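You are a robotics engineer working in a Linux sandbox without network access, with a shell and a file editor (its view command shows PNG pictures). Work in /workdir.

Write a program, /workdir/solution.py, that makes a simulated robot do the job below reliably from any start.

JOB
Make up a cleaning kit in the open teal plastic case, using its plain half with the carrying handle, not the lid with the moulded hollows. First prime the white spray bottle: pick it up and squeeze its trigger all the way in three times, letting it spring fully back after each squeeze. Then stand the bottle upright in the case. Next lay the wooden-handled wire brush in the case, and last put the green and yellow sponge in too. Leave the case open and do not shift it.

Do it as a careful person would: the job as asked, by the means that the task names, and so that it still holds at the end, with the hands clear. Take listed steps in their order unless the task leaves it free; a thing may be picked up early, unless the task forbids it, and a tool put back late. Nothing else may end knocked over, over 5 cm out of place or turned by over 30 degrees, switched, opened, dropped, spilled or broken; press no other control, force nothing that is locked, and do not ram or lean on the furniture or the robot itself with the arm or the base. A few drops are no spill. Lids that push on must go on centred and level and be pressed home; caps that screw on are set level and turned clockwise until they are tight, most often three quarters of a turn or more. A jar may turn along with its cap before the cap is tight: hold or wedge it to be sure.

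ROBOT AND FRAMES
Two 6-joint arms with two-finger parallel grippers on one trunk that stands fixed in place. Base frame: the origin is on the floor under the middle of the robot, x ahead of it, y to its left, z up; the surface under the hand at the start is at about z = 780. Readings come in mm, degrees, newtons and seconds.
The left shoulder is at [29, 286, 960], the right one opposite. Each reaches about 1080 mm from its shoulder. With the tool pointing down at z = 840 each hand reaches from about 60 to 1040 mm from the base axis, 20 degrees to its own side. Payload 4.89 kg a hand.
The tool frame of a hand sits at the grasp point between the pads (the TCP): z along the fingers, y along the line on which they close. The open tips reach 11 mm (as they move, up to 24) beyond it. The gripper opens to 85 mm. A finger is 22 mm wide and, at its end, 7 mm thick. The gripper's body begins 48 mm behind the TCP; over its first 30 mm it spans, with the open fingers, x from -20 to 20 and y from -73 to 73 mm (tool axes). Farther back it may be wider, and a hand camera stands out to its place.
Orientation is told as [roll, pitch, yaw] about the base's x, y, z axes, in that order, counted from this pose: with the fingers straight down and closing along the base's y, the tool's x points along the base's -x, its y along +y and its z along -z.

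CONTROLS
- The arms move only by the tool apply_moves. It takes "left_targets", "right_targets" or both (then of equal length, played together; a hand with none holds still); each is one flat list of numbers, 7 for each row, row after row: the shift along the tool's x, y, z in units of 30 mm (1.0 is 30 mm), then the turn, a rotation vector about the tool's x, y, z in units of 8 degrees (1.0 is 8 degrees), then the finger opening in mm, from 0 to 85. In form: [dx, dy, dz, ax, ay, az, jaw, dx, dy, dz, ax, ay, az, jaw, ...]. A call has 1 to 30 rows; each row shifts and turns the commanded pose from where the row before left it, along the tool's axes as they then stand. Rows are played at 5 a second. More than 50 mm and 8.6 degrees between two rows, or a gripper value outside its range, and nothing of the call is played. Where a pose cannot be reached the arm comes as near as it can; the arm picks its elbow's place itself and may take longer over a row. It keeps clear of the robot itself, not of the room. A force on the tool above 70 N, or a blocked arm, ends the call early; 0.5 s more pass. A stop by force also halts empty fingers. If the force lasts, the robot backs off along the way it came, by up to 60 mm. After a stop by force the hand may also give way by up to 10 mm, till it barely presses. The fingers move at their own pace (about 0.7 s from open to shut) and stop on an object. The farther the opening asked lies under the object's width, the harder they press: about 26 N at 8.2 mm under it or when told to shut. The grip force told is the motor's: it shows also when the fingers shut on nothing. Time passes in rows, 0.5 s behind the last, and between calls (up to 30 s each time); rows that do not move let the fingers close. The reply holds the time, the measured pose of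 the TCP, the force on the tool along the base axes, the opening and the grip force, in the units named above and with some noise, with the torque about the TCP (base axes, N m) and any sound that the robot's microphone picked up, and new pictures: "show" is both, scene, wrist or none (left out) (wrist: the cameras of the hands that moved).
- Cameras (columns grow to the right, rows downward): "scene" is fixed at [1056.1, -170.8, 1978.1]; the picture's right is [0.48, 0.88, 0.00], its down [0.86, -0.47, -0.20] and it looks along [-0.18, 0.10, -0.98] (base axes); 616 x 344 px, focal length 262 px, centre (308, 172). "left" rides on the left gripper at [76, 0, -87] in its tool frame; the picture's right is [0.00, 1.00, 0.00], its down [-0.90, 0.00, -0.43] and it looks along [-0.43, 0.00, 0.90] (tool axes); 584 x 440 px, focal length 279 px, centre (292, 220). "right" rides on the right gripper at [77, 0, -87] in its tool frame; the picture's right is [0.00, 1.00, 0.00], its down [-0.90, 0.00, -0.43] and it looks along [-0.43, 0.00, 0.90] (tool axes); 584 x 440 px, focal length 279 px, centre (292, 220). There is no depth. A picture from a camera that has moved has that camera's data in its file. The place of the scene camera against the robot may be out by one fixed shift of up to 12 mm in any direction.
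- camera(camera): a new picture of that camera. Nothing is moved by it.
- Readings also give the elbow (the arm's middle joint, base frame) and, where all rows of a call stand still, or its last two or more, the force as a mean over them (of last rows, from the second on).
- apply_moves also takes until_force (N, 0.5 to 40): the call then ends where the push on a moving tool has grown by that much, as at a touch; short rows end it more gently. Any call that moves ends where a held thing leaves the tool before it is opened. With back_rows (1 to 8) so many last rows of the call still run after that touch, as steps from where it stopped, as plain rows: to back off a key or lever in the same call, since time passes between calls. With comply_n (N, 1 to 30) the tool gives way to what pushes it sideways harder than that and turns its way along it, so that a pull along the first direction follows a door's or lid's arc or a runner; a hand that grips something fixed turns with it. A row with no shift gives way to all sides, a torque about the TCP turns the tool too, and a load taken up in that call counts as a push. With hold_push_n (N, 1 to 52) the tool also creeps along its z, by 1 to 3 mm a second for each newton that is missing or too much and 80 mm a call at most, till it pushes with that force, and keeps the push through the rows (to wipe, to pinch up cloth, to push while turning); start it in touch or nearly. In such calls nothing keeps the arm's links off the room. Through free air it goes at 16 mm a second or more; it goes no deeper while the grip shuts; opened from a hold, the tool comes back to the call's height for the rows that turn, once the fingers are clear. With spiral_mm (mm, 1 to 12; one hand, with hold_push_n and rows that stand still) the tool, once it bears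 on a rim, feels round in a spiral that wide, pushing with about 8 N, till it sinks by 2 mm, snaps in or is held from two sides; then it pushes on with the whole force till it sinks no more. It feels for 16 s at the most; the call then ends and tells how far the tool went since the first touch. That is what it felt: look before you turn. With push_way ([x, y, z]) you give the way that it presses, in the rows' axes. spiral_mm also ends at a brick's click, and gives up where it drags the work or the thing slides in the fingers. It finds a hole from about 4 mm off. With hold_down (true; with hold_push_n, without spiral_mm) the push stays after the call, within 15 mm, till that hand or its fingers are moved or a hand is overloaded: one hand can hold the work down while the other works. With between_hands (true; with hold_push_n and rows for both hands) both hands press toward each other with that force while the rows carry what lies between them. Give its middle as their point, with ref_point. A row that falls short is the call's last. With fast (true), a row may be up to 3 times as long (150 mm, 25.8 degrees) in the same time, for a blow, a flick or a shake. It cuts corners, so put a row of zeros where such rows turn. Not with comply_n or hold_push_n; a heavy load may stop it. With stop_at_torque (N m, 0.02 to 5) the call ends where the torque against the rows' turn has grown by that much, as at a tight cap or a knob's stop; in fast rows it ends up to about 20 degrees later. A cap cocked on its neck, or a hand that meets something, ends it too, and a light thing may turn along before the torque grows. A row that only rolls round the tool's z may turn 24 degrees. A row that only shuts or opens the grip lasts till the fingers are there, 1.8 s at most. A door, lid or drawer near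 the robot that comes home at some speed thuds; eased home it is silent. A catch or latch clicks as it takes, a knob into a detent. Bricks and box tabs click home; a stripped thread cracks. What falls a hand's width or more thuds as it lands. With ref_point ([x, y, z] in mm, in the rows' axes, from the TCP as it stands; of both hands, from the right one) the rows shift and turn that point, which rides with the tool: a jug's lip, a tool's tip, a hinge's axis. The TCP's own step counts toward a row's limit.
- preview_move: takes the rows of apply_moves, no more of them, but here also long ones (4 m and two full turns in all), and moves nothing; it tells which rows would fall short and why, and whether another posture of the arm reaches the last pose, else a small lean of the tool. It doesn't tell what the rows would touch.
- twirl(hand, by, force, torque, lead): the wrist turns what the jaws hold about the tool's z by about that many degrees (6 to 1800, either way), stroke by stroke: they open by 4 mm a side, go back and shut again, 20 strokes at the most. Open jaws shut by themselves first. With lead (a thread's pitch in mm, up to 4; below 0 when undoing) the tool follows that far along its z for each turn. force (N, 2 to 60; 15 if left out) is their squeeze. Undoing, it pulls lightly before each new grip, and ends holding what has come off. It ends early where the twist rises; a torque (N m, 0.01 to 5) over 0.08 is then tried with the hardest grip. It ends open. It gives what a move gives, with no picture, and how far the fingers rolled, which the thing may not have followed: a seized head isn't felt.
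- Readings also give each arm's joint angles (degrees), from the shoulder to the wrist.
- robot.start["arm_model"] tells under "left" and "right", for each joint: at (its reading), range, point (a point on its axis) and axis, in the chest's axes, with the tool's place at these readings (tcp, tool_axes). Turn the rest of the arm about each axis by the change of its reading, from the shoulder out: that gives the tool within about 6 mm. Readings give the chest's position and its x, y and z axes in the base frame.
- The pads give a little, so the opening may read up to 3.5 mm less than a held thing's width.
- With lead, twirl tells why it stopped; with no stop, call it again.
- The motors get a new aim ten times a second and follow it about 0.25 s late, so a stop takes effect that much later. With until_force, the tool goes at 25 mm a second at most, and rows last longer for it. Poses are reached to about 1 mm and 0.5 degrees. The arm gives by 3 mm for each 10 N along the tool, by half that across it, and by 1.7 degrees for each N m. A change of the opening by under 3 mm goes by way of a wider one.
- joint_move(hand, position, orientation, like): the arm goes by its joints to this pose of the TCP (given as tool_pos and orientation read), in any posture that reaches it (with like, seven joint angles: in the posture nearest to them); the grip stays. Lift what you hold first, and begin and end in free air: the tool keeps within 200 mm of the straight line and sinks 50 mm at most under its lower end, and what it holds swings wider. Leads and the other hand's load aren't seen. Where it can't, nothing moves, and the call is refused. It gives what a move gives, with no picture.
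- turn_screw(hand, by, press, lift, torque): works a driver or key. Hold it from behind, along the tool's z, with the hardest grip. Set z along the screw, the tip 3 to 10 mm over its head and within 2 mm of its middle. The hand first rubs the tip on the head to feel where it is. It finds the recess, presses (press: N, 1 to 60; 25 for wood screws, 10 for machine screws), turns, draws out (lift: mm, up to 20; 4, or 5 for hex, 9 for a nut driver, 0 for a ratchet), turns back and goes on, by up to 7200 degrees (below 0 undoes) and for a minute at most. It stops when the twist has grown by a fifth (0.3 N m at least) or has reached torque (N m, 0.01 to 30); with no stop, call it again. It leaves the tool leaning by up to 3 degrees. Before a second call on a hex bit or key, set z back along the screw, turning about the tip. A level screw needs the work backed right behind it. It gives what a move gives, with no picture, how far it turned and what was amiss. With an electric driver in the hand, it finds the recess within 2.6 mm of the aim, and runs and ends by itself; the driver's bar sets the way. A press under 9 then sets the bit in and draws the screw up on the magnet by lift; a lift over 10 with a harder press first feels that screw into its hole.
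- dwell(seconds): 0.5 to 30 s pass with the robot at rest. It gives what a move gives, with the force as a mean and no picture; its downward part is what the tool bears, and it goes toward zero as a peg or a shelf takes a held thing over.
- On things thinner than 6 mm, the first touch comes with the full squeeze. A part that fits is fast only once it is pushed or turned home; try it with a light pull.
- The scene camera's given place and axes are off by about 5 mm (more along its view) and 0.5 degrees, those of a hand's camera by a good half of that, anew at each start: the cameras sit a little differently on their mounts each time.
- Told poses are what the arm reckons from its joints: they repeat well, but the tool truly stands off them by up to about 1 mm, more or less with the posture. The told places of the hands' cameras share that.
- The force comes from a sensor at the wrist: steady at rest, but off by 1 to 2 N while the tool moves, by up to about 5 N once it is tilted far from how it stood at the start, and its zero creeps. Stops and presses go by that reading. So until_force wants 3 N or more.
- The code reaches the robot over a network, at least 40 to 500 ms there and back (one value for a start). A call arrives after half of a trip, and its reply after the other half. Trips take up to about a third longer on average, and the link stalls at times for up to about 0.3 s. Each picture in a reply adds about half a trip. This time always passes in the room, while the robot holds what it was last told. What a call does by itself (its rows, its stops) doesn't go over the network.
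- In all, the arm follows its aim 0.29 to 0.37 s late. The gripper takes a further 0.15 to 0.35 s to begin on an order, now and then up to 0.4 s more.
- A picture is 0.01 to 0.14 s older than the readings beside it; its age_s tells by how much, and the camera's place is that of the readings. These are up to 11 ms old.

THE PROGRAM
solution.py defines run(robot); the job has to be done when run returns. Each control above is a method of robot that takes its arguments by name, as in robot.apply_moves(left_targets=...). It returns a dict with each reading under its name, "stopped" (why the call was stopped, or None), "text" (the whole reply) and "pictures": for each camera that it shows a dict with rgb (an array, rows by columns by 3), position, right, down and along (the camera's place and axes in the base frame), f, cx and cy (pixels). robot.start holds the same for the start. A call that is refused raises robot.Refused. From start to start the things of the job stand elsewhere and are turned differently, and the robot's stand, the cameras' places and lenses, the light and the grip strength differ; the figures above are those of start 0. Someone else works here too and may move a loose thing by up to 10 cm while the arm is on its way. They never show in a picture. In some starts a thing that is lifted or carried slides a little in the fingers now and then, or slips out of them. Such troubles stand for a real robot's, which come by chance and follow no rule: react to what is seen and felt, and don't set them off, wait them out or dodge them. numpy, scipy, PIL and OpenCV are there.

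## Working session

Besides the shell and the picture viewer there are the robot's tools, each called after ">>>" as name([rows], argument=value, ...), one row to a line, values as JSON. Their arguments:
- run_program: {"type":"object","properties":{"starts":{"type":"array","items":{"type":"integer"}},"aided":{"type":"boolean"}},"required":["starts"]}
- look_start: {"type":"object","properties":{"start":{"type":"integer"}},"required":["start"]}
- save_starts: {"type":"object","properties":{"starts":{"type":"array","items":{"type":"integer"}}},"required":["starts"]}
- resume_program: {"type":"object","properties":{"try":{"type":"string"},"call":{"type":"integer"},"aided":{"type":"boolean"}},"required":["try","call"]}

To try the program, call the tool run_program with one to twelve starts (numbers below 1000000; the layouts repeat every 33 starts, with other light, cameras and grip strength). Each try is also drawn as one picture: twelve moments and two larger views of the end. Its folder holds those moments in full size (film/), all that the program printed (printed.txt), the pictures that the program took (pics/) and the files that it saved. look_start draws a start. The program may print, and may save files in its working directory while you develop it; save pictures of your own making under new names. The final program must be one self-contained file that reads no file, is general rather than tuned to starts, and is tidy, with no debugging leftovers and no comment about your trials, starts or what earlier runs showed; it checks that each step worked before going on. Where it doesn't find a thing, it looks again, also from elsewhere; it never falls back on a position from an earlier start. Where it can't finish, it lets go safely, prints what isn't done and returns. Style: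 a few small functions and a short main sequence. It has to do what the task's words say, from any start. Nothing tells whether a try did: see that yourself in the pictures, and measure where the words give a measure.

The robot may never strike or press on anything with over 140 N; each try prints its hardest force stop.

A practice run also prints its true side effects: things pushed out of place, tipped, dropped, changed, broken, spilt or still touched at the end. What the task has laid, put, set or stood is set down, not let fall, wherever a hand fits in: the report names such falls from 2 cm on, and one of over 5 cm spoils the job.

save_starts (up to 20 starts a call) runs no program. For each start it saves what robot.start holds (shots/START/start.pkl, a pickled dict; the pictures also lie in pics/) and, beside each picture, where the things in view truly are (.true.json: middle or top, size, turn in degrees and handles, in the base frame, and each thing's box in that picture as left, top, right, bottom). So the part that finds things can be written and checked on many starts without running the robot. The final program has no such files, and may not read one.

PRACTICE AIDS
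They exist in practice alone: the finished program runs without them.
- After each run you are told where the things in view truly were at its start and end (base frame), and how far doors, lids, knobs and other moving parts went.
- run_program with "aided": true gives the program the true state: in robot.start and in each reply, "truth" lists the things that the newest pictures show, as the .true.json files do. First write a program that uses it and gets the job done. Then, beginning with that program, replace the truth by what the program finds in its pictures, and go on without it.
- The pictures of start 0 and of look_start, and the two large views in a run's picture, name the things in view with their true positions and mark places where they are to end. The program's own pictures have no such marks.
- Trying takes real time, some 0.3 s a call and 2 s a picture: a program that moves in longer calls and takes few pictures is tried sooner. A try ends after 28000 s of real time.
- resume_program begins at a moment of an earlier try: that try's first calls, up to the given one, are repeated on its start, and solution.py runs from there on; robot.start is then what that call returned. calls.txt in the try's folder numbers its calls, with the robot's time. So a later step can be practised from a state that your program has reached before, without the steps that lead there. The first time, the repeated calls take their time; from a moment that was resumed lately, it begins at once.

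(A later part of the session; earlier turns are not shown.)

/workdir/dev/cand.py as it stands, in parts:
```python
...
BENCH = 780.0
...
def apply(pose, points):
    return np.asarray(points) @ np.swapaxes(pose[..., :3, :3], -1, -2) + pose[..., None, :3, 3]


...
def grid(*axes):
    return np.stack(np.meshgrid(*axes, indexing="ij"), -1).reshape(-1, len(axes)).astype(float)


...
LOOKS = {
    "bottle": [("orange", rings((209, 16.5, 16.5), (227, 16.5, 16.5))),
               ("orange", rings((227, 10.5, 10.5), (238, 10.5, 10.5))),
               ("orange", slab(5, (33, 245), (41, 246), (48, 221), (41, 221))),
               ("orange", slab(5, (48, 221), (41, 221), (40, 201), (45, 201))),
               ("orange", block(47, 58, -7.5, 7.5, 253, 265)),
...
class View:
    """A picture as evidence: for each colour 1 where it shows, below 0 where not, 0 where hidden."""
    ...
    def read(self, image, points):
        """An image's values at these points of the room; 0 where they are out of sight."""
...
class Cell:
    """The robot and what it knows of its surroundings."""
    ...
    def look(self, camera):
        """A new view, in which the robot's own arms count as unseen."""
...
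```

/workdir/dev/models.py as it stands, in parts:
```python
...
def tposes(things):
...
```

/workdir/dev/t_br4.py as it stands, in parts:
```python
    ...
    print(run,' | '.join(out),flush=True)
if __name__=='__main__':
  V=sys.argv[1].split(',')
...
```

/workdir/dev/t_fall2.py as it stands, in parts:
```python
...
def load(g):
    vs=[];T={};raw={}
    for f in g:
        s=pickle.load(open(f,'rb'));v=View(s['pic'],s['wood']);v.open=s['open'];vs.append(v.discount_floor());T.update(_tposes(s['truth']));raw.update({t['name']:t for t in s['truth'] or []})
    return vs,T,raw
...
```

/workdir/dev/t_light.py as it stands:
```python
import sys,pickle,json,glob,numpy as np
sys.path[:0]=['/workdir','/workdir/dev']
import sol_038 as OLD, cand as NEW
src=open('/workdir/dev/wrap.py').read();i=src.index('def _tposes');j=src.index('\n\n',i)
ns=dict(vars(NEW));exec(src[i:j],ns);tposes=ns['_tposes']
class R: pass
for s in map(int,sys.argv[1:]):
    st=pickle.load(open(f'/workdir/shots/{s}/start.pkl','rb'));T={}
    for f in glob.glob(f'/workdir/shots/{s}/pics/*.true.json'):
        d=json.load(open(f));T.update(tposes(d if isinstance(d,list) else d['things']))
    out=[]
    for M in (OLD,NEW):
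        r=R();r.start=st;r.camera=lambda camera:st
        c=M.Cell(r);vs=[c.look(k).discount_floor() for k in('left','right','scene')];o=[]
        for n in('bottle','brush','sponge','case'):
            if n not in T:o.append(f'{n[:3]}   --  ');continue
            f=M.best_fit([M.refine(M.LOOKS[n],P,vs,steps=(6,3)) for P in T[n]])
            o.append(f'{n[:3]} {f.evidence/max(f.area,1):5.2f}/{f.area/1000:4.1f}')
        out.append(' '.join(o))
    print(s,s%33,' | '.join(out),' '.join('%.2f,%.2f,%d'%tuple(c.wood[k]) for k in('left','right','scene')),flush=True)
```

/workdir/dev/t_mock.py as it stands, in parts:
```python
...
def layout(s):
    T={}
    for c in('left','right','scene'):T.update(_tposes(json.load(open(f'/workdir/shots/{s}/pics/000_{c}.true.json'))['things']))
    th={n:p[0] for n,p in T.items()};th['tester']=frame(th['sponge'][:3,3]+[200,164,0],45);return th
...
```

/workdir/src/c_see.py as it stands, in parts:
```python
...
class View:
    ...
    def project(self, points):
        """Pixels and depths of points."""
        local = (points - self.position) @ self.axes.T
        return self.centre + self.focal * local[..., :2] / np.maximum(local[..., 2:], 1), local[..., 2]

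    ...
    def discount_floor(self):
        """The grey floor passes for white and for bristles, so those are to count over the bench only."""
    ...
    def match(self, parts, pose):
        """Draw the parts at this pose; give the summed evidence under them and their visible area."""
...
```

```bash
cd /workdir/dev; sed -i "s/i=src.index('def _tposes');j=src.index('\\\\n\\\\n',i)/i=src.index('def _unit');j=src.index('_S = {')/; s/for P in T\[n\]\]/for P in T[n][:1]]/" t_light.py; sed -n 1,8p wrap.py; sed -n 4,5p t_light.py
(python3 t_light.py $(seq 500 529) > /tmp/a.txt 2>&1 & python3 t_light.py $(seq 530 539) 552 585 618 651 684 717 750 783 816 849 564 597 630 663 696 558 591 624 657 690 > /tmp/b.txt 2>&1; wait); cat /tmp/a.txt /tmp/b.txt
```

```text
# ======== dev only
import pickle, time, sys
sys.path.insert(0, '/workdir/dev')
_log = open('log.txt', 'w')
def LOG(*a): print(*a, file=_log, flush=True)
def _unit(az): return np.array([np.cos(np.radians(az)), np.sin(np.radians(az)), 0])
src=open('/workdir/dev/wrap.py').read();i=src.index('def _unit');j=src.index('_S = {')
ns=dict(vars(NEW));exec(src[i:j],ns);tposes=ns['_tposes']
500 5 bot  0.13/17.8 bru  0.93/ 7.7 spo  0.82/ 4.6 cas  0.72/59.2 | bot  0.13/17.8 bru  0.93/ 7.7 spo  0.82/ 4.6 cas  0.72/59.2 0.12,0.23,180 0.16,0.24,154 0.09,0.22,135
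501 6 bot  0.62/21.9 bru  0.63/ 3.2 spo  0.89/ 4.7 cas  0.61/66.8 | bot  0.62/21.9 bru  0.63/ 3.2 spo  0.89/ 4.7 cas  0.61/66.8 0.15,0.29,160 0.18,0.31,171 0.15,0.29,169
502 7 bot -0.00/10.6 bru -0.22/ 9.6 spo  0.85/ 5.5 cas  0.68/45.2 | bot -0.00/10.6 bru -0.22/ 9.6 spo  0.85/ 5.5 cas  0.68/45.2 0.13,0.30,175 0.13,0.29,150 0.12,0.29,167
503 8 bot  0.22/ 7.2 bru  0.87/ 8.9 spo  0.86/ 4.7 cas  0.64/52.0 | bot  0.22/ 7.2 bru  0.87/ 8.9 spo  0.86/ 4.7 cas  0.64/52.0 0.12,0.29,154 0.11,0.28,161 0.15,0.28,166
504 9 bot -0.14/ 7.9 bru  0.70/ 3.9 spo  0.89/ 4.5 cas  0.85/64.5 | bot -0.14/ 7.9 bru  0.70/ 3.9 spo  0.89/ 4.5 cas  0.85/64.5 0.08,0.24,173 0.14,0.26,198 0.14,0.24,189
505 10 bot  0.12/13.7 bru  0.78/ 3.2 spo  0.69/ 4.7 cas  0.81/84.0 | bot  0.12/13.7 bru  0.78/ 3.2 spo  0.69/ 4.7 cas  0.81/84.0 0.14,0.22,193 0.09,0.21,173 0.11,0.22,189
506 11 bot -0.00/ 8.3 bru  0.91/ 3.7 spo  0.90/ 5.3 cas  0.82/80.2 | bot -0.00/ 8.3 bru  0.91/ 3.7 spo  0.90/ 5.3 cas  0.82/80.2 0.09,0.22,184 0.10,0.24,171 0.12,0.24,175
507 12 bot  0.29/20.4 bru  0.78/ 3.7 spo  0.84/ 2.9 cas  0.76/84.8 | bot  0.29/20.4 bru  0.78/ 3.7 spo  0.84/ 2.9 cas  0.76/84.8 0.09,0.19,168 0.11,0.22,177 0.11,0.20,168
508 13 bot  0.68/32.3 bru  0.91/ 4.0 spo  0.59/ 5.8 cas  0.61/79.3 | bot  0.68/32.3 bru  0.91/ 4.0 spo  0.59/ 5.8 cas  0.61/79.3 0.14,0.28,167 0.13,0.26,207 0.12,0.25,188
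509 14 bot -0.08/ 8.9 bru  0.95/ 3.5 spo  0.90/ 4.2 cas  0.72/54.8 | bot -0.08/ 8.9 bru  0.95/ 3.5 spo  0.90/ 4.2 cas  0.72/54.8 0.16,0.31,177 0.15,0.30,156 0.14,0.30,172
510 15 bot  0.44/15.5 bru  0.88/ 6.6 spo  0.80/ 6.0 cas  0.73/100.1 | bot  0.44/15.5 bru  0.88/ 6.6 spo  0.80/ 6.0 cas  0.73/100.1 0.07,0.21,196 0.07,0.24,206 0.12,0.22,213
511 16 bot  0.54/24.3 bru  0.86/ 3.7 spo  0.62/ 6.0 cas  0.89/110.2 | bot  0.54/24.3 bru  0.86/ 3.7 spo  0.62/ 6.0 cas  0.89/110.2 0.15,0.31,194 0.10,0.27,157 0.11,0.28,175
512 17 bot  0.13/ 7.5 bru  0.29/ 4.2 spo  0.49/ 6.1 cas  0.91/138.4 | bot  0.13/ 7.5 bru  0.57/ 4.2 spo  0.49/ 6.1 cas  0.91/138.4 0.14,0.27,208 0.15,0.28,205 0.13,0.28,231
513 18 bot -0.02/ 8.1 bru  0.68/ 3.6 spo  0.81/ 3.1 cas  0.77/83.6 | bot -0.02/ 8.1 bru  0.68/ 3.6 spo  0.81/ 3.1 cas  0.77/83.6 0.13,0.22,207 0.18,0.26,225 0.16,0.25,203
514 19 bot  0.28/19.1 bru  0.95/ 6.6 spo  0.85/ 4.3 cas  0.63/49.1 | bot  0.28/19.1 bru  0.95/ 6.6 spo  0.85/ 4.3 cas  0.63/49.1 0.06,0.17,152 0.11,0.21,153 0.10,0.20,167
515 20 bot  0.47/14.1 bru  0.35/ 3.5 spo  0.78/ 5.1 cas  0.68/84.9 | bot  0.47/14.1 bru  0.47/ 3.5 spo  0.78/ 5.1 cas  0.68/84.9 0.11,0.26,224 0.10,0.25,210 0.09,0.25,206
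516 21 bot  0.42/12.1 bru  0.74/ 4.5 spo  0.76/ 4.5 cas  0.86/98.9 | bot  0.42/12.1 bru  0.74/ 4.5 spo  0.76/ 4.5 cas  0.86/98.9 0.14,0.27,192 0.12,0.29,179 0.15,0.27,192
517 22 bot  0.29/ 8.0 bru  0.83/ 4.8 spo  0.80/ 6.3 cas  0.95/104.8 | bot  0.29/ 8.0 bru  0.83/ 4.8 spo  0.80/ 6.3 cas  0.95/104.8 0.15,0.26,172 0.15,0.27,164 0.15,0.26,159
518 23 bot  0.61/10.5 bru  0.86/ 4.4 spo  0.90/ 2.6 cas  0.93/125.8 | bot  0.61/10.5 bru  0.86/ 4.4 spo  0.90/ 2.6 cas  0.93/125.8 0.15,0.25,164 0.15,0.26,165 0.16,0.28,193
519 24 bot  0.13/12.5 bru  0.70/ 1.6 spo  0.53/ 2.8 cas  0.79/61.4 | bot  0.13/12.5 bru  0.70/ 1.6 spo  0.53/ 2.8 cas  0.79/61.4 0.16,0.25,199 0.12,0.23,175 0.11,0.20,181
520 25 bot  0.19/16.2 bru  0.97/ 3.0 spo  0.92/ 4.8 cas  0.59/66.8 | bot  0.19/16.2 bru  0.97/ 3.0 spo  0.92/ 4.8 cas  0.59/66.8 0.09,0.20,186 0.09,0.21,153 0.08,0.21,180
521 26 bot  0.03/13.0 bru  0.86/ 6.8 spo  0.82/ 4.7 cas  0.74/44.9 | bot  0.03/13.0 bru  0.86/ 6.8 spo  0.82/ 4.7 cas  0.74/44.9 0.11,0.23,176 0.12,0.25,195 0.10,0.25,176
522 27 bot  0.63/24.8 bru  0.92/ 8.5 spo  0.90/ 6.2 cas  0.83/88.2 | bot  0.63/24.8 bru  0.92/ 8.5 spo  0.90/ 6.2 cas  0.83/88.2 0.15,0.30,199 0.11,0.27,172 0.09,0.27,180
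523 28 bot  0.50/22.5 bru  0.77/ 2.5 spo  0.91/ 4.4 cas  0.72/70.5 | bot  0.50/22.5 bru  0.77/ 2.5 spo  0.91/ 4.4 cas  0.72/70.5 0.16,0.23,196 0.12,0.22,139 0.09,0.19,177
524 29 bot -0.03/10.1 bru  0.71/ 4.2 spo  0.77/ 4.7 cas  0.69/55.9 | bot -0.03/10.1 bru  0.71/ 4.2 spo  0.77/ 4.7 cas  0.69/55.9 0.16,0.29,182 0.11,0.26,161 0.09,0.26,168
525 30 bot  0.19/ 6.4 bru  0.86/ 3.8 spo  0.81/ 5.1 cas  0.77/78.1 | bot  0.19/ 6.4 bru  0.86/ 3.8 spo  0.81/ 5.1 cas  0.77/78.1 0.10,0.24,178 0.10,0.24,164 0.13,0.24,167
526 31 bot  0.45/13.5 bru  0.87/ 2.7 spo  0.89/ 4.7 cas  0.69/57.0 | bot  0.45/13.5 bru  0.87/ 2.7 spo  0.89/ 4.7 cas  0.69/57.0 0.13,0.25,160 0.19,0.28,171 0.12,0.23,152
527 32 bot  0.66/21.0 bru  0.85/ 5.7 spo  0.61/ 6.3 cas  0.87/83.3 | bot  0.66/21.0 bru  0.85/ 5.7 spo  0.61/ 6.3 cas  0.87/83.3 0.11,0.27,176 0.11,0.25,169 0.10,0.24,162
528 0 bot  0.41/15.3 bru  0.76/ 2.2 spo  0.72/ 3.4 cas  0.77/71.2 | bot  0.41/15.3 bru  0.76/ 2.2 spo  0.72/ 3.4 cas  0.77/71.2 0.13,0.28,168 0.10,0.27,160 0.12,0.28,165
529 1 bot  0.76/27.9 bru  0.82/ 3.5 spo  0.45/ 5.3 cas  0.61/65.4 | bot  0.76/27.9 bru  0.82/ 3.5 spo  0.45/ 5.3 cas  0.61/65.4 0.12,0.21,207 0.12,0.23,207 0.13,0.21,201
530 2 bot  0.36/ 7.0 bru  0.91/ 3.1 spo  0.91/ 5.1 cas  0.66/60.5 | bot  0.36/ 7.0 bru  0.91/ 3.1 spo  0.91/ 5.1 cas  0.66/60.5 0.08,0.24,148 0.13,0.30,175 0.07,0.25,145
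531 3 bot -0.01/11.3 bru  0.69/ 7.0 spo  0.85/ 5.3 cas  0.92/93.4 | bot -0.01/11.3 bru  0.69/ 7.0 spo  0.85/ 5.3 cas  0.92/93.4 0.15,0.26,206 0.16,0.29,156 0.12,0.25,191
532 4 bot  0.61/21.2 bru  0.72/ 3.3 spo  0.44/ 4.2 cas  0.60/68.9 | bot  0.61/21.2 bru  0.72/ 3.3 spo  0.44/ 4.2 cas  0.60/68.9 0.11,0.20,178 0.12,0.20,170 0.10,0.19,185
533 5 bot  0.28/17.0 bru  0.73/ 6.7 spo  0.83/ 4.7 cas  0.75/76.4 | bot  0.28/17.0 bru  0.73/ 6.7 spo  0.83/ 4.7 cas  0.75/76.4 0.17,0.30,189 0.17,0.29,209 0.16,0.26,205
534 6 bot  0.64/23.5 bru  0.91/ 2.3 spo  0.60/ 3.6 cas  0.60/88.2 | bot  0.64/23.5 bru  0.91/ 2.3 spo  0.60/ 3.6 cas  0.60/88.2 0.21,0.30,169 0.16,0.25,161 0.18,0.29,195
535 7 bot  0.43/13.8 bru  0.91/ 3.7 spo  0.93/ 2.8 cas  0.76/69.9 | bot  0.43/13.8 bru  0.91/ 3.7 spo  0.93/ 2.8 cas  0.76/69.9 0.09,0.24,212 0.08,0.24,201 0.11,0.24,217
536 8 bot -0.00/ 5.6 bru  0.90/ 6.3 spo  0.82/ 4.9 cas  0.67/36.0 | bot -0.00/ 5.6 bru  0.90/ 6.3 spo  0.82/ 4.9 cas  0.67/36.0 0.17,0.30,167 0.14,0.29,179 0.13,0.27,166
537 9 bot -0.01/ 6.7 bru  0.78/ 2.9 spo  0.92/ 5.2 cas  0.79/72.1 | bot -0.01/ 6.7 bru  0.78/ 2.9 spo  0.92/ 5.2 cas  0.79/72.1 0.08,0.22,205 0.12,0.25,181 0.12,0.24,174
538 10 bot  0.49/17.4 bru  0.90/ 5.6 spo  0.91/ 3.7 cas  0.77/88.8 | bot  0.49/17.4 bru  0.90/ 5.6 spo  0.91/ 3.7 cas  0.77/88.8 0.13,0.24,144 0.06,0.19,151 0.10,0.22,145
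539 11 bot  0.36/17.0 bru  0.97/ 4.6 spo  0.94/ 6.1 cas  0.90/83.6 | bot  0.36/17.0 bru  0.97/ 4.6 spo  0.94/ 6.1 cas  0.90/83.6 0.11,0.26,154 0.14,0.25,149 0.12,0.27,154
552 24 bot  0.41/19.3 bru  0.91/ 3.6 spo  0.36/ 5.3 cas  0.82/73.1 | bot  0.41/19.3 bru  0.91/ 3.6 spo  0.36/ 5.3 cas  0.82/73.1 0.11,0.24,174 0.13,0.26,167 0.12,0.26,166
585 24 bot  0.05/16.5 bru  0.83/ 2.2 spo  0.56/ 4.2 cas  0.64/44.3 | bot  0.05/16.5 bru  0.83/ 2.2 spo  0.56/ 4.2 cas  0.64/44.3 0.10,0.23,192 0.09,0.23,180 0.05,0.19,167
618 24 bot  0.53/24.3 bru  0.86/ 4.3 spo  0.62/ 5.2 cas  0.68/57.8 | bot  0.53/24.3 bru  0.86/ 4.3 spo  0.62/ 5.2 cas  0.68/57.8 0.11,0.26,181 0.12,0.25,161 0.12,0.24,172
651 24 bot  0.23/23.3 bru  0.85/ 3.4 spo  0.72/ 4.9 cas  0.63/51.2 | bot  0.23/23.3 bru  0.85/ 3.4 spo  0.72/ 4.9 cas  0.63/51.2 0.15,0.28,182 0.15,0.29,157 0.11,0.26,183
684 24 bot  0.14/12.9 bru  0.82/ 1.7 spo  0.20/ 4.1 cas  0.76/62.7 | bot  0.14/12.9 bru  0.82/ 1.7 spo  0.20/ 4.1 cas  0.76/62.7 0.09,0.22,169 0.10,0.23,151 0.10,0.22,170
717 24 bot  0.14/20.9 bru  0.69/ 2.6 spo  0.67/ 4.3 cas  0.67/50.9 | bot  0.14/20.9 bru  0.72/ 2.6 spo  0.67/ 4.3 cas  0.67/50.9 0.15,0.22,186 0.10,0.22,199 0.14,0.24,221
750 24 bot  0.26/17.6 bru  0.85/ 2.5 spo  0.57/ 4.2 cas  0.72/61.5 | bot  0.26/17.6 bru  0.85/ 2.5 spo  0.57/ 4.2 cas  0.72/61.5 0.10,0.27,198 0.18,0.31,190 0.14,0.30,196
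783 24 bot  0.43/19.2 bru  0.79/ 3.6 spo  0.60/ 4.9 cas  0.74/47.7 | bot  0.43/19.2 bru  0.79/ 3.6 spo  0.60/ 4.9 cas  0.74/47.7 0.14,0.24,168 0.11,0.22,164 0.13,0.22,195
816 24 bot  0.41/20.1 bru  0.83/ 2.8 spo  0.33/ 4.8 cas  0.74/54.0 | bot  0.41/20.1 bru  0.83/ 2.8 spo  0.33/ 4.8 cas  0.74/54.0 0.15,0.25,190 0.15,0.27,188 0.07,0.23,191
849 24 bot  0.36/21.8 bru  0.77/ 2.1 spo  0.37/ 5.4 cas  0.74/53.6 | bot  0.36/21.8 bru  0.77/ 2.1 spo  0.37/ 5.4 cas  0.74/53.6 0.12,0.20,167 0.12,0.22,156 0.06,0.16,156
564 3 bot  0.45/11.1 bru  0.50/ 5.6 spo  0.87/ 4.0 cas  0.91/98.1 | bot  0.45/11.1 bru  0.50/ 5.6 spo  0.87/ 4.0 cas  0.91/98.1 0.10,0.27,168 0.09,0.26,143 0.14,0.29,176
597 3 bot  0.47/13.8 bru  0.57/ 7.1 spo  0.85/ 5.8 cas  0.86/117.6 | bot  0.47/13.8 bru  0.57/ 7.1 spo  0.85/ 5.8 cas  0.86/117.6 0.14,0.26,183 0.13,0.27,156 0.12,0.27,177
630 3 bot  0.53/14.1 bru  0.43/ 7.4 spo  0.88/ 6.1 cas  0.86/114.5 | bot  0.53/14.1 bru  0.43/ 7.4 spo  0.88/ 6.1 cas  0.86/114.5 0.06,0.25,175 0.10,0.27,168 0.10,0.27,177
663 3 bot  0.57/10.8 bru  0.55/ 7.1 spo  0.89/ 5.8 cas  0.92/107.7 | bot  0.57/10.8 bru  0.55/ 7.1 spo  0.89/ 5.8 cas  0.92/107.7 0.14,0.23,181 0.13,0.23,145 0.15,0.24,173
696 3 bot  0.58/12.6 bru  0.30/ 4.4 spo  0.81/ 2.6 cas  0.88/131.6 | bot  0.58/12.6 bru  0.30/ 4.4 spo  0.81/ 2.6 cas  0.88/131.6 0.16,0.22,205 0.11,0.19,188 0.09,0.18,200
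558 30 bot  0.41/ 7.4 bru  0.93/ 6.4 spo  0.94/ 6.0 cas  0.82/71.6 | bot  0.41/ 7.4 bru  0.93/ 6.4 spo  0.94/ 6.0 cas  0.82/71.6 0.07,0.15,168 0.04,0.14,162 0.11,0.17,170
591 30 bot  0.20/ 7.8 bru  0.89/ 6.2 spo  0.87/ 5.9 cas  0.76/90.8 | bot  0.20/ 7.8 bru  0.89/ 6.2 spo  0.87/ 5.9 cas  0.76/90.8 0.09,0.28,183 0.12,0.32,191 0.14,0.32,202
624 30 bot  0.41/ 9.4 bru  0.94/ 6.3 spo  0.89/ 7.0 cas  0.82/76.6 | bot  0.41/ 9.4 bru  0.94/ 6.3 spo  0.89/ 7.0 cas  0.82/76.6 0.10,0.25,158 0.16,0.30,152 0.13,0.27,173
657 30 bot  0.37/ 7.2 bru  0.92/ 9.2 spo  0.93/ 5.4 cas  0.78/82.2 | bot  0.37/ 7.2 bru  0.92/ 9.2 spo  0.93/ 5.4 cas  0.78/82.2 0.09,0.24,155 0.10,0.24,166 0.12,0.25,177
690 30 bot  0.43/ 8.9 bru  0.82/ 4.9 spo  0.86/ 5.8 cas  0.79/98.6 | bot  0.43/ 8.9 bru  0.82/ 4.9 spo  0.86/ 5.8 cas  0.79/98.6 0.10,0.29,163 0.14,0.33,157 0.04,0.27,155
```

```bash
cd /workdir/dev; cat > t_light2.py <<'E'
import sys;args=sys.argv[1:];sys.argv=sys.argv[:1]
from t_light import *
import cv2
M=NEW;rows=[]
for s in map(int,args):
    st=pickle.load(open(f'/workdir/shots/{s}/start.pkl','rb'));T={}
    for f in glob.glob(f'/workdir/shots/{s}/pics/*.true.json'):
        d=json.load(open(f));T.update(tposes(d if isinstance(d,list) else d['things']))
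    r=R();r.start=st;r.camera=lambda camera:st
    c=M.Cell(r);row=[]
    for k in('left','right','scene'):
        v=c.look(k).discount_floor();im=st['pictures'][k]['rgb'][...,::-1].copy();im[v.open==0]//=3
        for n in('bottle','brush'):
            for col,pts in M.LOOKS[n]:
                px,d=v.project(M.apply(T[n][0],pts))
                if d.min()>15:cv2.polylines(im,[cv2.convexHull(np.int32(px))],True,(255,0,255),1)
        print(s,k,[np.round(v.match(M.LOOKS[n],T[n][0])) for n in('bottle','brush')])
        row.append(cv2.resize(im,(584,440)))
    rows.append(np.hstack(row))
cv2.imwrite('/workdir/view/a.png',np.vstack(rows))
E
python3 t_light2.py 502 504 509
```

```text
502 left [array([   0., 7516.]), array([-5617.,  5977.])]
502 right [array([-674., 2530.]), array([2833., 3388.])]
502 scene [array([578., 856.]), array([457., 481.])]
504 left [array([-1359.,  3472.]), array([2615., 3208.])]
504 right [array([-422., 2674.]), array([0., 0.])]
504 scene [array([  29., 1864.]), array([ 82., 636.])]
509 left [array([-666., 5983.]), array([2841., 2876.])]
509 right [array([-888., 2238.]), array([0., 0.])]
509 scene [array([ 507., 1292.]), array([526., 651.])]
```

View /workdir/view/a.png

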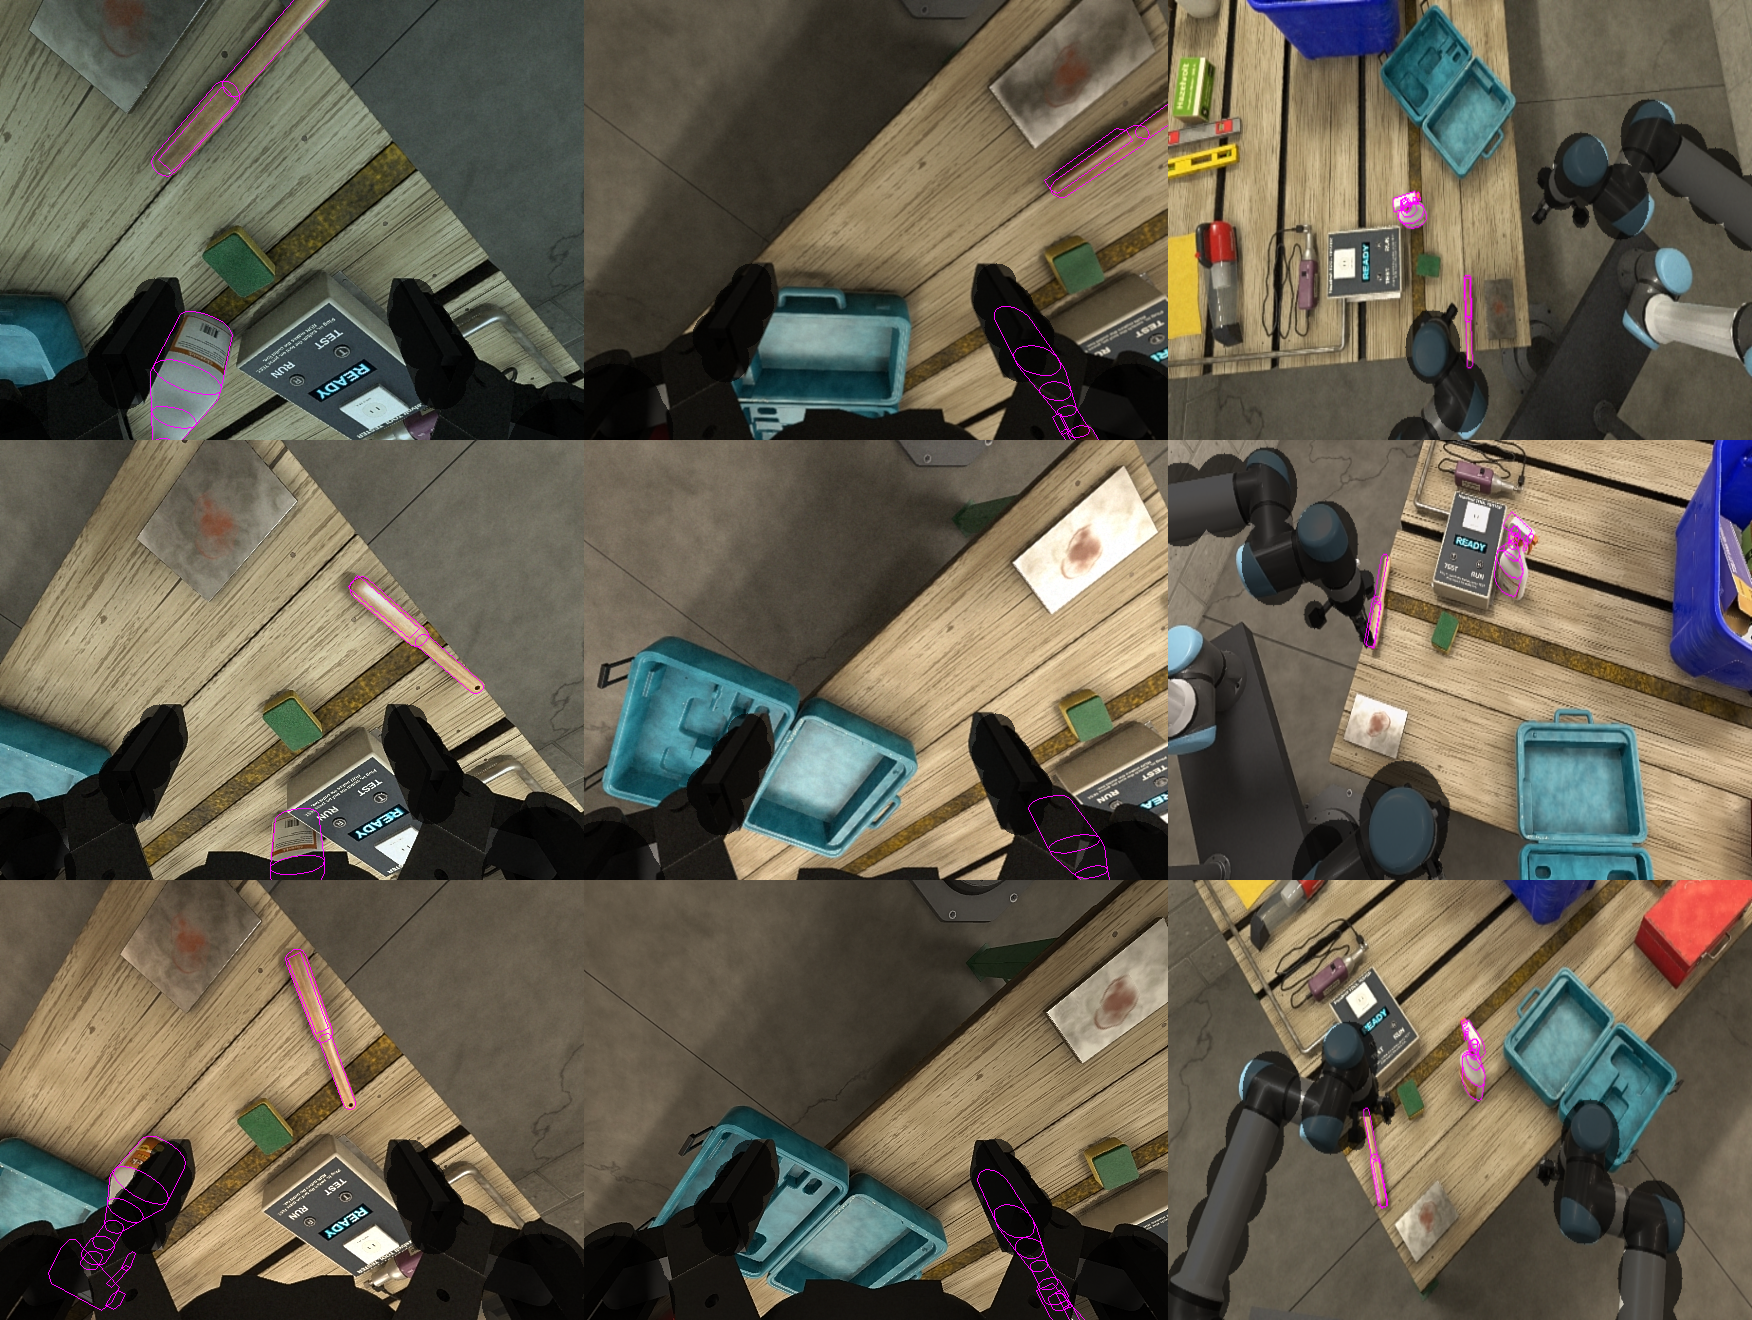

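```bash
cd /workdir/dev; cat > t_cast.py <<'E'
import sys,json,glob,cv2,numpy as np
sys.path[:0]=['/workdir','/workdir/dev']
from cand import *
def load(f):
    p=json.load(open(f[:-4]+'.json'));p['rgb']=cv2.imread(f)[...,::-1].copy();return p
def benchtones(p):
    v=View(p);rgb=cv2.GaussianBlur(p['rgb'].astype(np.float32),(0,0),.8)+3
    tone=np.dstack([np.log(rgb[...,:2]/rgb[...,1:]),rgb.max(2)])
    return v,v.read(tone,grid(range(450,1200,8),range(-450,400,8),[BENCH]))
if __name__=='__main__':
  out=[]
  for f in sorted(glob.glob('/workdir/shots/*/pics/000_*.png')+glob.glob('/workdir/runs/0[123][01358]_*/pics/000_*.png')):
    p=load(f);v,b=benchtones(p)
    # reference: points that are bare bench in every layout
    b=b[(b[:,2]>90)&(b[:,2]<252)]
    H,xe,ye=np.histogram2d(b[:,0],b[:,1],[np.arange(-.3,.5,.02),np.arange(-.1,.7,.02)]);H=cv2.GaussianBlur(H,(0,0),1)
    i,j=np.unravel_index(H.argmax(),H.shape);m=np.array([xe[i]+.01,ye[j]+.01]);n=(np.abs(b[:,:2]-m)<.06).all(1)
    out.append((f[9:].replace('/pics/000',''),np.array(v.wood,float),np.median(b[n],0),n.sum(),len(b)))
  d=np.array([np.abs(o[1]-o[2])[:2].max() for o in out]);M=np.array([o[2] for o in out])
  print(len(out));print(np.percentile(M,[0,1,5,50,95,99,100],axis=0).round(2))
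  for k in np.argsort(-d)[:15]:print(out[k][0],out[k][1].round(2),out[k][2].round(2),out[k][3:])
  print('extreme')
  for k in np.argsort(-np.abs(M[:,:2]-np.median(M,0)[:2]).max(1))[:12]:print(out[k][0],out[k][1].round(2),out[k][2].round(2),out[k][3:])
E
python3 t_cast.py
```

```text
594
[[-5.0000e-02  1.4000e-01  1.1162e+02]
 [ 5.0000e-02  1.6000e-01  1.3858e+02]
 [ 7.0000e-02  1.9000e-01  1.4917e+02]
 [ 1.2000e-01  2.6000e-01  1.7619e+02]
 [ 1.7000e-01  3.1000e-01  2.1116e+02]
 [ 2.0000e-01  3.3000e-01  2.2313e+02]
 [ 2.6000e-01  3.7000e-01  2.3081e+02]]
shots/502_left.png [1.30e-01 3.00e-01 1.75e+02] [-5.0000e-02  1.9000e-01  1.3067e+02] (np.int64(2909), 4420)
shots/512_scene.png [1.1000e-01 2.6000e-01 1.9234e+02] [9.0000e-02 1.8000e-01 1.5724e+02] (np.int64(1170), 7760)
runs/020_start144_left.png [5.0000e-02 1.8000e-01 1.3749e+02] [3.0000e-02 1.4000e-01 1.9789e+02] (np.int64(4265), 7065)
shots/558_right.png [5.0000e-02 1.7000e-01 1.1602e+02] [4.0000e-02 1.4000e-01 1.6434e+02] (np.int64(2716), 5531)
runs/038_start189_scene.png [  0.24   0.31 220.88] [  0.26   0.34 230.81] (np.int64(3382), 8801)
shots/558_left.png [8.0000e-02 1.8000e-01 1.4632e+02] [7.0000e-02 1.5000e-01 1.6855e+02] (np.int64(2447), 5183)
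shots/24_left.png [4.0000e-02 1.8000e-01 1.7026e+02] [3.0000e-02 1.6000e-01 1.9966e+02] (np.int64(3558), 5979)
runs/011_start24_left.png [4.0000e-02 1.8000e-01 1.7026e+02] [3.0000e-02 1.6000e-01 1.9966e+02] (np.int64(3558), 5979)
shots/849_scene.png [6.0000e-02 1.7000e-01 1.4472e+02] [6.0000e-02 1.6000e-01 1.5636e+02] (np.int64(4331), 8407)
runs/021_start155_scene.png [1.0000e-01 1.7000e-01 1.3941e+02] [9.0000e-02 1.6000e-01 1.4778e+02] (np.int64(5062), 7910)
runs/021_start155_left.png [9.0000e-02 1.7000e-01 1.3328e+02] [8.0000e-02 1.6000e-01 1.4122e+02] (np.int64(3815), 5725)
shots/528_scene.png [1.2000e-01 2.7000e-01 1.4784e+02] [1.2000e-01 2.9000e-01 1.6545e+02] (np.int64(3137), 7694)
runs/030_start164_scene.png [1.300e-01 3.100e-01 1.605e+02] [1.4000e-01 3.2000e-01 1.7653e+02] (np.int64(3004), 8011)
runs/020_start136_scene.png [1.4000e-01 2.6000e-01 1.7322e+02] [1.5000e-01 2.8000e-01 2.0079e+02] (np.int64(3130), 9275)
runs/015_start136_scene.png [1.4000e-01 2.6000e-01 1.7322e+02] [1.5000e-01 2.8000e-01 2.0079e+02] (np.int64(3130), 9275)
extreme
shots/502_left.png [1.30e-01 3.00e-01 1.75e+02] [-5.0000e-02  1.9000e-01  1.3067e+02] (np.int64(2909), 4420)
runs/038_start189_scene.png [  0.24   0.31 220.88] [  0.26   0.34 230.81] (np.int64(3382), 8801)
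shots/558_right.png [5.0000e-02 1.7000e-01 1.1602e+02] [4.0000e-02 1.4000e-01 1.6434e+02] (np.int64(2716), 5531)
runs/020_start144_left.png [5.0000e-02 1.8000e-01 1.3749e+02] [3.0000e-02 1.4000e-01 1.9789e+02] (np.int64(4265), 7065)
runs/038_start190_scene.png [  0.23   0.32 155.59] [  0.24   0.32 157.54] (np.int64(3775), 7045)
runs/013_start48_scene.png [  0.19   0.36 184.76] [  0.2    0.37 187.58] (np.int64(3774), 8540)
shots/558_left.png [8.0000e-02 1.8000e-01 1.4632e+02] [7.0000e-02 1.5000e-01 1.6855e+02] (np.int64(2447), 5183)
shots/24_left.png [4.0000e-02 1.8000e-01 1.7026e+02] [3.0000e-02 1.6000e-01 1.9966e+02] (np.int64(3558), 5979)
runs/011_start24_left.png [4.0000e-02 1.8000e-01 1.7026e+02] [3.0000e-02 1.6000e-01 1.9966e+02] (np.int64(3558), 5979)
runs/021_start155_scene.png [1.0000e-01 1.7000e-01 1.3941e+02] [9.0000e-02 1.6000e-01 1.4778e+02] (np.int64(5062), 7910)
runs/021_start155_left.png [9.0000e-02 1.7000e-01 1.3328e+02] [8.0000e-02 1.6000e-01 1.4122e+02] (np.int64(3815), 5725)
shots/849_scene.png [6.0000e-02 1.7000e-01 1.4472e+02] [6.0000e-02 1.6000e-01 1.5636e+02] (np.int64(4331), 8407)
```

```bash
cd /workdir/dev; cat > t_cast2.py <<'E'
from t_cast import *
import os
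np.set_printoptions(suppress=True)
def mode(b):
    b=b[(b[:,2]>80)&(b[:,2]<252)&(b[:,0]>-.15)&(b[:,1]>.06)]
    if len(b)<300:return None,0
    H,xe,ye=np.histogram2d(b[:,0],b[:,1],[np.arange(-.3,.5,.02),np.arange(-.1,.7,.02)]);H=cv2.GaussianBlur(H,(0,0),1)
    i,j=np.unravel_index(H.argmax(),H.shape);m=np.array([xe[i]+.01,ye[j]+.01]);n=(np.abs(b[:,:2]-m)<.06).all(1)
    return np.median(b[n],0),n.sum()
for run in sorted(r for p in sys.argv[1:] for r in glob.glob('/workdir/runs/'+p)):
  o=[]
  for c in('left','right','scene'):
    fs=sorted(glob.glob(f'{run}/pics/*_{c}.png'));w=None;ms=[];bad=[]
    for f in fs:
        p=load(f);w=View(p).wood if w is None else View(p,w,.06).wood
        m,n=mode(benchtones(p)[1])
        if n>700:
            ms.append(m)
            if np.abs(m-w)[:2].max()>.04:bad.append((os.path.basename(f)[:3],m.round(2).tolist(),np.round(np.array(w,float),2).tolist()))
    ms=np.array(ms);o.append(f"{c} n{len(ms)} {ms.min(0)[:2].round(2)}-{ms.max(0)[:2].round(2)} {bad or ''}")
  print(run[14:],' | '.join(o),flush=True)
E
(python3 t_cast2.py '030_*' '021_*' > /tmp/a.txt 2>&1 & python3 t_cast2.py '031_*' '038_*' > /tmp/b.txt 2>&1; wait); cat /tmp/a.txt /tmp/b.txt | cut -c1-330
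```

```text
021_start145 left n16 [0.13 0.27]-[0.13 0.28]  | right n42 [0.1  0.26]-[0.11 0.28]  | scene n16 [0.06 0.22]-[0.07 0.23] 
021_start146 left n2 [0.17 0.31]-[0.17 0.31]  | right n8 [0.14 0.28]-[0.15 0.3 ]  | scene n2 [0.18 0.32]-[0.18 0.32] 
021_start147 left n4 [0.16 0.31]-[0.17 0.32]  | right n8 [0.13 0.29]-[0.14 0.3 ]  | scene n2 [0.16 0.31]-[0.16 0.31] 
021_start148 left n4 [0.17 0.31]-[0.17 0.31]  | right n11 [0.12 0.27]-[0.12 0.29]  | scene n4 [0.17 0.31]-[0.17 0.32] 
021_start149 left n4 [0.12 0.3 ]-[0.12 0.31]  | right n10 [0.1  0.29]-[0.1 0.3]  | scene n3 [0.11 0.29]-[0.11 0.29] 
021_start150 left n35 [0.15 0.27]-[0.15 0.28]  | right n48 [0.15 0.26]-[0.16 0.27]  | scene n35 [0.18 0.28]-[0.18 0.29] 
021_start151 left n2 [0.14 0.28]-[0.14 0.28]  | right n9 [0.14 0.28]-[0.15 0.3 ]  | scene n2 [0.12 0.28]-[0.12 0.28] 
021_start152 left n23 [0.09 0.19]-[0.1  0.21]  | right n32 [0.1  0.21]-[0.1  0.21]  | scene n18 [0.11 0.22]-[0.11 0.22] 
021_start153 left n2 [0.12 0.3 ]-[0.12 0.3 ]  | right n8 [0.1  0.29]-[0.11 0.3 ]  | scene n2 [0.13 0.3 ]-[0.13 0.3 ] 
021_start154 left n3 [0.14 0.28]-[0.14 0.28]  | right n7 [0.12 0.26]-[0.13 0.28]  | scene n2 [0.12 0.25]-[0.12 0.25] 
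021_start155 left n4 [0.08 0.15]-[0.08 0.16]  | right n7 [0.11 0.19]-[0.11 0.2 ]  | scene n2 [0.09 0.16]-[0.09 0.16] 
021_start156 left n5 [0.12 0.22]-[0.12 0.23]  | right n7 [0.13 0.23]-[0.13 0.25]  | scene n3 [0.12 0.23]-[0.13 0.24] 
030_start157 left n6 [0.15 0.26]-[0.16 0.29]  | right n9 [0.09 0.18]-[0.13 0.29] [('035', [0.09000000357627869, 0.18000000715255737, 98.0199966430664], [0.13, 0.27, 197.08])] | scene n2 [0.17 0.3 ]-[0.17 0.3 ] 
030_start158 left n2 [0.12 0.28]-[0.12 0.28]  | right n9 [0.17 0.3 ]-[0.18 0.31]  | scene n2 [0.15 0.29]-[0.15 0.3 ] 
030_start159 left n4 [0.1  0.23]-[0.1  0.24]  | right n8 [0.14 0.26]-[0.14 0.28]  | scene n2 [0.13 0.26]-[0.13 0.26] 
030_start160 left n4 [0.08 0.19]-[0.08 0.19]  | right n9 [0.11 0.19]-[0.11 0.21]  | scene n2 [0.1  0.19]-[0.1  0.19] 
030_start161 left n2 [0.11 0.27]-[0.11 0.27]  | right n7 [0.13 0.27]-[0.13 0.29]  | scene n2 [0.13 0.28]-[0.13 0.28] 
030_start162 left n3 [0.16 0.26]-[0.17 0.27]  | right n9 [0.14 0.26]-[0.15 0.28]  | scene n2 [0.11 0.24]-[0.11 0.24] 
030_start163 left n2 [0.14 0.24]-[0.14 0.25]  | right n8 [0.1  0.24]-[0.11 0.26]  | scene n2 [0.13 0.25]-[0.13 0.25] 
030_start164 left n3 [0.15 0.31]-[0.16 0.32]  | right n8 [0.14 0.3 ]-[0.15 0.32]  | scene n2 [0.14 0.31]-[0.14 0.32] 
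030_start165 left n2 [0.1  0.22]-[0.1  0.22]  | right n6 [0.11 0.24]-[0.12 0.25]  | scene n2 [0.12 0.17]-[0.12 0.17] 
030_start166 left n6 [0.14 0.25]-[0.14 0.26]  | right n18 [0.1  0.22]-[0.1  0.23]  | scene n4 [0.15 0.26]-[0.16 0.26] 
030_start167 left n3 [0.1  0.26]-[0.1  0.26]  | right n7 [0.1  0.24]-[0.11 0.25]  | scene n2 [0.09 0.29]-[0.09 0.29] 
030_start168 left n6 [0.04 0.09]-[0.13 0.25] [('023', [0.03999999910593033, 0.09000000357627869, 156.5], [0.13, 0.24, 205.92]), ('034', [0.05000000074505806, 0.09000000357627869, 145.58999633789062], [0.13, 0.24, 196.43]), ('045', [0.05000000074505806, 0.09000000357627869, 148.02000427246094], [0.13, 0.24, 198.24]), ('056', [0.0
031_start169 left n2 [0.12 0.28]-[0.12 0.28]  | right n7 [0.11 0.25]-[0.12 0.27]  | scene n2 [0.13 0.29]-[0.13 0.29] 
031_start170 left n5 [0.14 0.25]-[0.14 0.25]  | right n13 [0.14 0.25]-[0.15 0.27]  | scene n3 [0.13 0.25]-[0.13 0.25] 
031_start171 left n4 [0.14 0.3 ]-[0.14 0.32]  | right n7 [0.17 0.32]-[0.17 0.34]  | scene n2 [0.13 0.29]-[0.13 0.29] 
031_start172 left n21 [0.11 0.21]-[0.11 0.23]  | right n45 [0.13 0.24]-[0.14 0.25]  | scene n21 [0.08 0.21]-[0.08 0.21] 
031_start173 left n2 [0.18 0.33]-[0.18 0.33]  | right n8 [0.12 0.29]-[0.12 0.3 ]  | scene n2 [0.13 0.27]-[0.13 0.27] 
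031_start174 left n4 [0.12 0.21]-[0.12 0.22]  | right n9 [0.11 0.22]-[0.11 0.24]  | scene n4 [0.09 0.2 ]-[0.09 0.2 ] 
031_start175 left n2 [0.07 0.24]-[0.07 0.24]  | right n7 [0.08 0.24]-[0.09 0.25]  | scene n2 [0.11 0.25]-[0.11 0.26] 
031_start176 left n6 [0.16 0.28]-[0.16 0.28]  | right n14 [0.17 0.29]-[0.17 0.31]  | scene n4 [0.15 0.3 ]-[0.15 0.31] 
031_start177 left n6 [0.09 0.21]-[0.09 0.21]  | right n11 [0.15 0.25]-[0.15 0.26]  | scene n4 [0.08 0.23]-[0.08 0.23] 
031_start178 left n2 [0.16 0.29]-[0.16 0.29]  | right n9 [0.1  0.25]-[0.11 0.27]  | scene n2 [0.13 0.27]-[0.13 0.28] 
031_start179 left n2 [0.11 0.26]-[0.11 0.26]  | right n7 [0.1  0.25]-[0.11 0.26]  | scene n2 [0.09 0.24]-[0.09 0.24] 
031_start180 left n4 [0.06 0.22]-[0.06 0.23]  | right n8 [0.14 0.25]-[0.15 0.27]  | scene n2 [0.1  0.22]-[0.1  0.23] 
038_start188 left n5 [0.08 0.24]-[0.09 0.25]  | right n14 [0.13 0.27]-[0.14 0.29]  | scene n3 [0.09 0.25]-[0.1  0.25] 
038_start189 left n16 [0.17 0.26]-[0.17 0.28]  | right n22 [0.2  0.28]-[0.22 0.31]  | scene n8 [0.26 0.33]-[0.26 0.34] 
038_start190 left n7 [0.15 0.26]-[0.15 0.27]  | right n13 [0.08 0.17]-[0.13 0.29] [('035', [0.07999999821186066, 0.17000000178813934, 89.08000183105469], [0.12, 0.27, 166.85])] | scene n3 [0.23 0.32]-[0.24 0.32] 
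038_start191 left n5 [0.17 0.32]-[0.17 0.33]  | right n12 [0.13 0.3 ]-[0.14 0.31]  | scene n3 [0.17 0.32]-[0.17 0.33] 
038_start192 left n4 [0.15 0.3 ]-[0.16 0.31]  | right n10 [0.11 0.29]-[0.11 0.3 ]  | scene n2 [0.08 0.26]-[0.08 0.26] 
038_start193 left n5 [0.12 0.22]-[0.13 0.23]  | right n15 [0.12 0.22]-[0.12 0.24]  | scene n3 [0.1 0.2]-[0.11 0.2 ] 
038_start194 left n2 [0.11 0.28]-[0.11 0.28]  | right n9 [0.2  0.32]-[0.2  0.33]  | scene n2 [0.1  0.29]-[0.1  0.29] 
038_start195 left n4 [0.17 0.28]-[0.17 0.29]  | right n10 [0.13 0.24]-[0.14 0.26]  | scene n2 [0.12 0.24]-[0.12 0.25] 
038_start196 left n2 [0.11 0.23]-[0.11 0.24]  | right n10 [0.12 0.23]-[0.13 0.25]  | scene n2 [0.15 0.25]-[0.15 0.25] 
038_start197 left n11 [0.12 0.32]-[0.12 0.33]  | right n25 [0.07 0.23]-[0.07 0.24]  | scene n6 [0.1  0.25]-[0.11 0.26] 
038_start198 left n2 [0.14 0.3 ]-[0.14 0.3 ]  | right n9 [0.15 0.29]-[0.16 0.31]  | scene n2 [0.16 0.31]-[0.16 0.31] 
038_start199 left n11 [0.13 0.23]-[0.14 0.24]  | right n20 [0.09 0.21]-[0.1  0.22]  | scene n5 [0.09 0.18]-[0.09 0.19] 
```

```bash
cd /workdir/dev; cat > t_cast3.py <<'E'
from t_cast import *
import pickle,os
np.set_printoptions(suppress=True,precision=2)
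if not os.path.exists('/tmp/bt.pkl'):
    D=[]
    for f in sorted(glob.glob('/workdir/shots/*/pics/000_*.png')+glob.glob('/workdir/runs/0[123][01358]_*/pics/000_*.png')):
        v,b=benchtones(load(f));D.append((f[9:].replace('/pics/000',''),np.array(v.wood,float),b))
    pickle.dump(D,open('/tmp/bt.pkl','wb'))
D=pickle.load(open('/tmp/bt.pkl','rb'))
def track(b,w,n=1):
    for _ in range(n):
        s=b[(np.abs(b-[*w[:2],171])<(.06,.06,81)).all(1)];w=np.median(s,0) if len(s)>500 else w
    return w
for pc in (50,60,70,80):
    E=[]
    for name,w0,b in D:
        ref=track(b,np.array([-.05,.19,131]) if '502_left' in name else w0,4)
        seen=b[b[:,2]>0];g=np.median(seen[seen[:,2]>np.percentile(seen[:,2],pc)],0)
        E.append((np.abs(g-ref)[:2].max(),np.abs(track(b,g)-ref)[:2].max(),np.abs(track(b,g,2)-ref)[:2].max(),name,g,ref))
    E.sort(key=lambda e:-e[0]);print(pc,np.percentile([e[:3] for e in E],[50,95,99,100],axis=0).T.round(3).tolist())
    for e in E[:4]:print('  ',*e[3:],np.round(e[:3],3))
E
python3 t_cast3.py
```

```text
50 [[0.014, 0.106, 0.483, 0.597], [0.001, 0.118, 0.483, 0.597], [0.0, 0.12, 0.483, 0.597]]
   shots/17_right.png [ -0.5   -0.08 129.33] [  0.1    0.22 121.28] [0.6 0.6 0.6]
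   runs/015_start135_right.png [ -0.42  -0.04 153.65] [  0.15   0.27 163.16] [0.57 0.56 0.56]
   runs/020_start135_right.png [ -0.42  -0.04 153.65] [  0.15   0.27 163.16] [0.57 0.56 0.56]
   shots/696_right.png [ -0.45  -0.1  189.78] [  0.11   0.2  187.78] [0.56 0.56 0.56]
60 [[0.014, 0.105, 0.47, 0.595], [0.001, 0.111, 0.47, 0.595], [0.0, 0.11, 0.47, 0.595]]
   shots/17_right.png [ -0.5   -0.08 139.62] [  0.1    0.22 121.28] [0.6 0.6 0.6]
   runs/015_start135_right.png [ -0.4   -0.04 160.09] [  0.15   0.27 163.16] [0.55 0.55 0.56]
   runs/020_start135_right.png [ -0.4   -0.04 160.09] [  0.15   0.27 163.16] [0.55 0.55 0.56]
   shots/696_right.png [ -0.44  -0.1  196.69] [  0.11   0.2  187.78] [0.55 0.55 0.55]
70 [[0.017, 0.124, 0.417, 0.582], [0.001, 0.115, 0.417, 0.582], [0.0, 0.118, 0.417, 0.582]]
   shots/17_right.png [ -0.49  -0.08 149.67] [  0.1    0.22 121.28] [0.58 0.58 0.58]
   shots/696_right.png [ -0.43  -0.09 203.03] [  0.11   0.2  187.78] [0.53 0.54 0.55]
   runs/015_start135_right.png [ -0.37  -0.03 167.66] [  0.15   0.27 163.16] [0.52 0.53 0.54]
   runs/020_start135_right.png [ -0.37  -0.03 167.66] [  0.15   0.27 163.16] [0.52 0.53 0.54]
80 [[0.022, 0.102, 0.279, 0.518], [0.002, 0.098, 0.279, 0.518], [0.0, 0.097, 0.279, 0.529]]
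   shots/17_right.png [ -0.42  -0.07 159.7 ] [  0.1    0.22 121.28] [0.52 0.52 0.52]
   shots/696_right.png [ -0.39  -0.08 210.06] [  0.11   0.2  187.78] [0.5  0.51 0.53]
   runs/015_start135_right.png [ -0.31  -0.02 176.13] [  0.15   0.27 163.16] [0.46 0.46 0.46]
   runs/020_start135_right.png [ -0.31  -0.02 176.13] [  0.15   0.27 163.16] [0.46 0.46 0.46]
```

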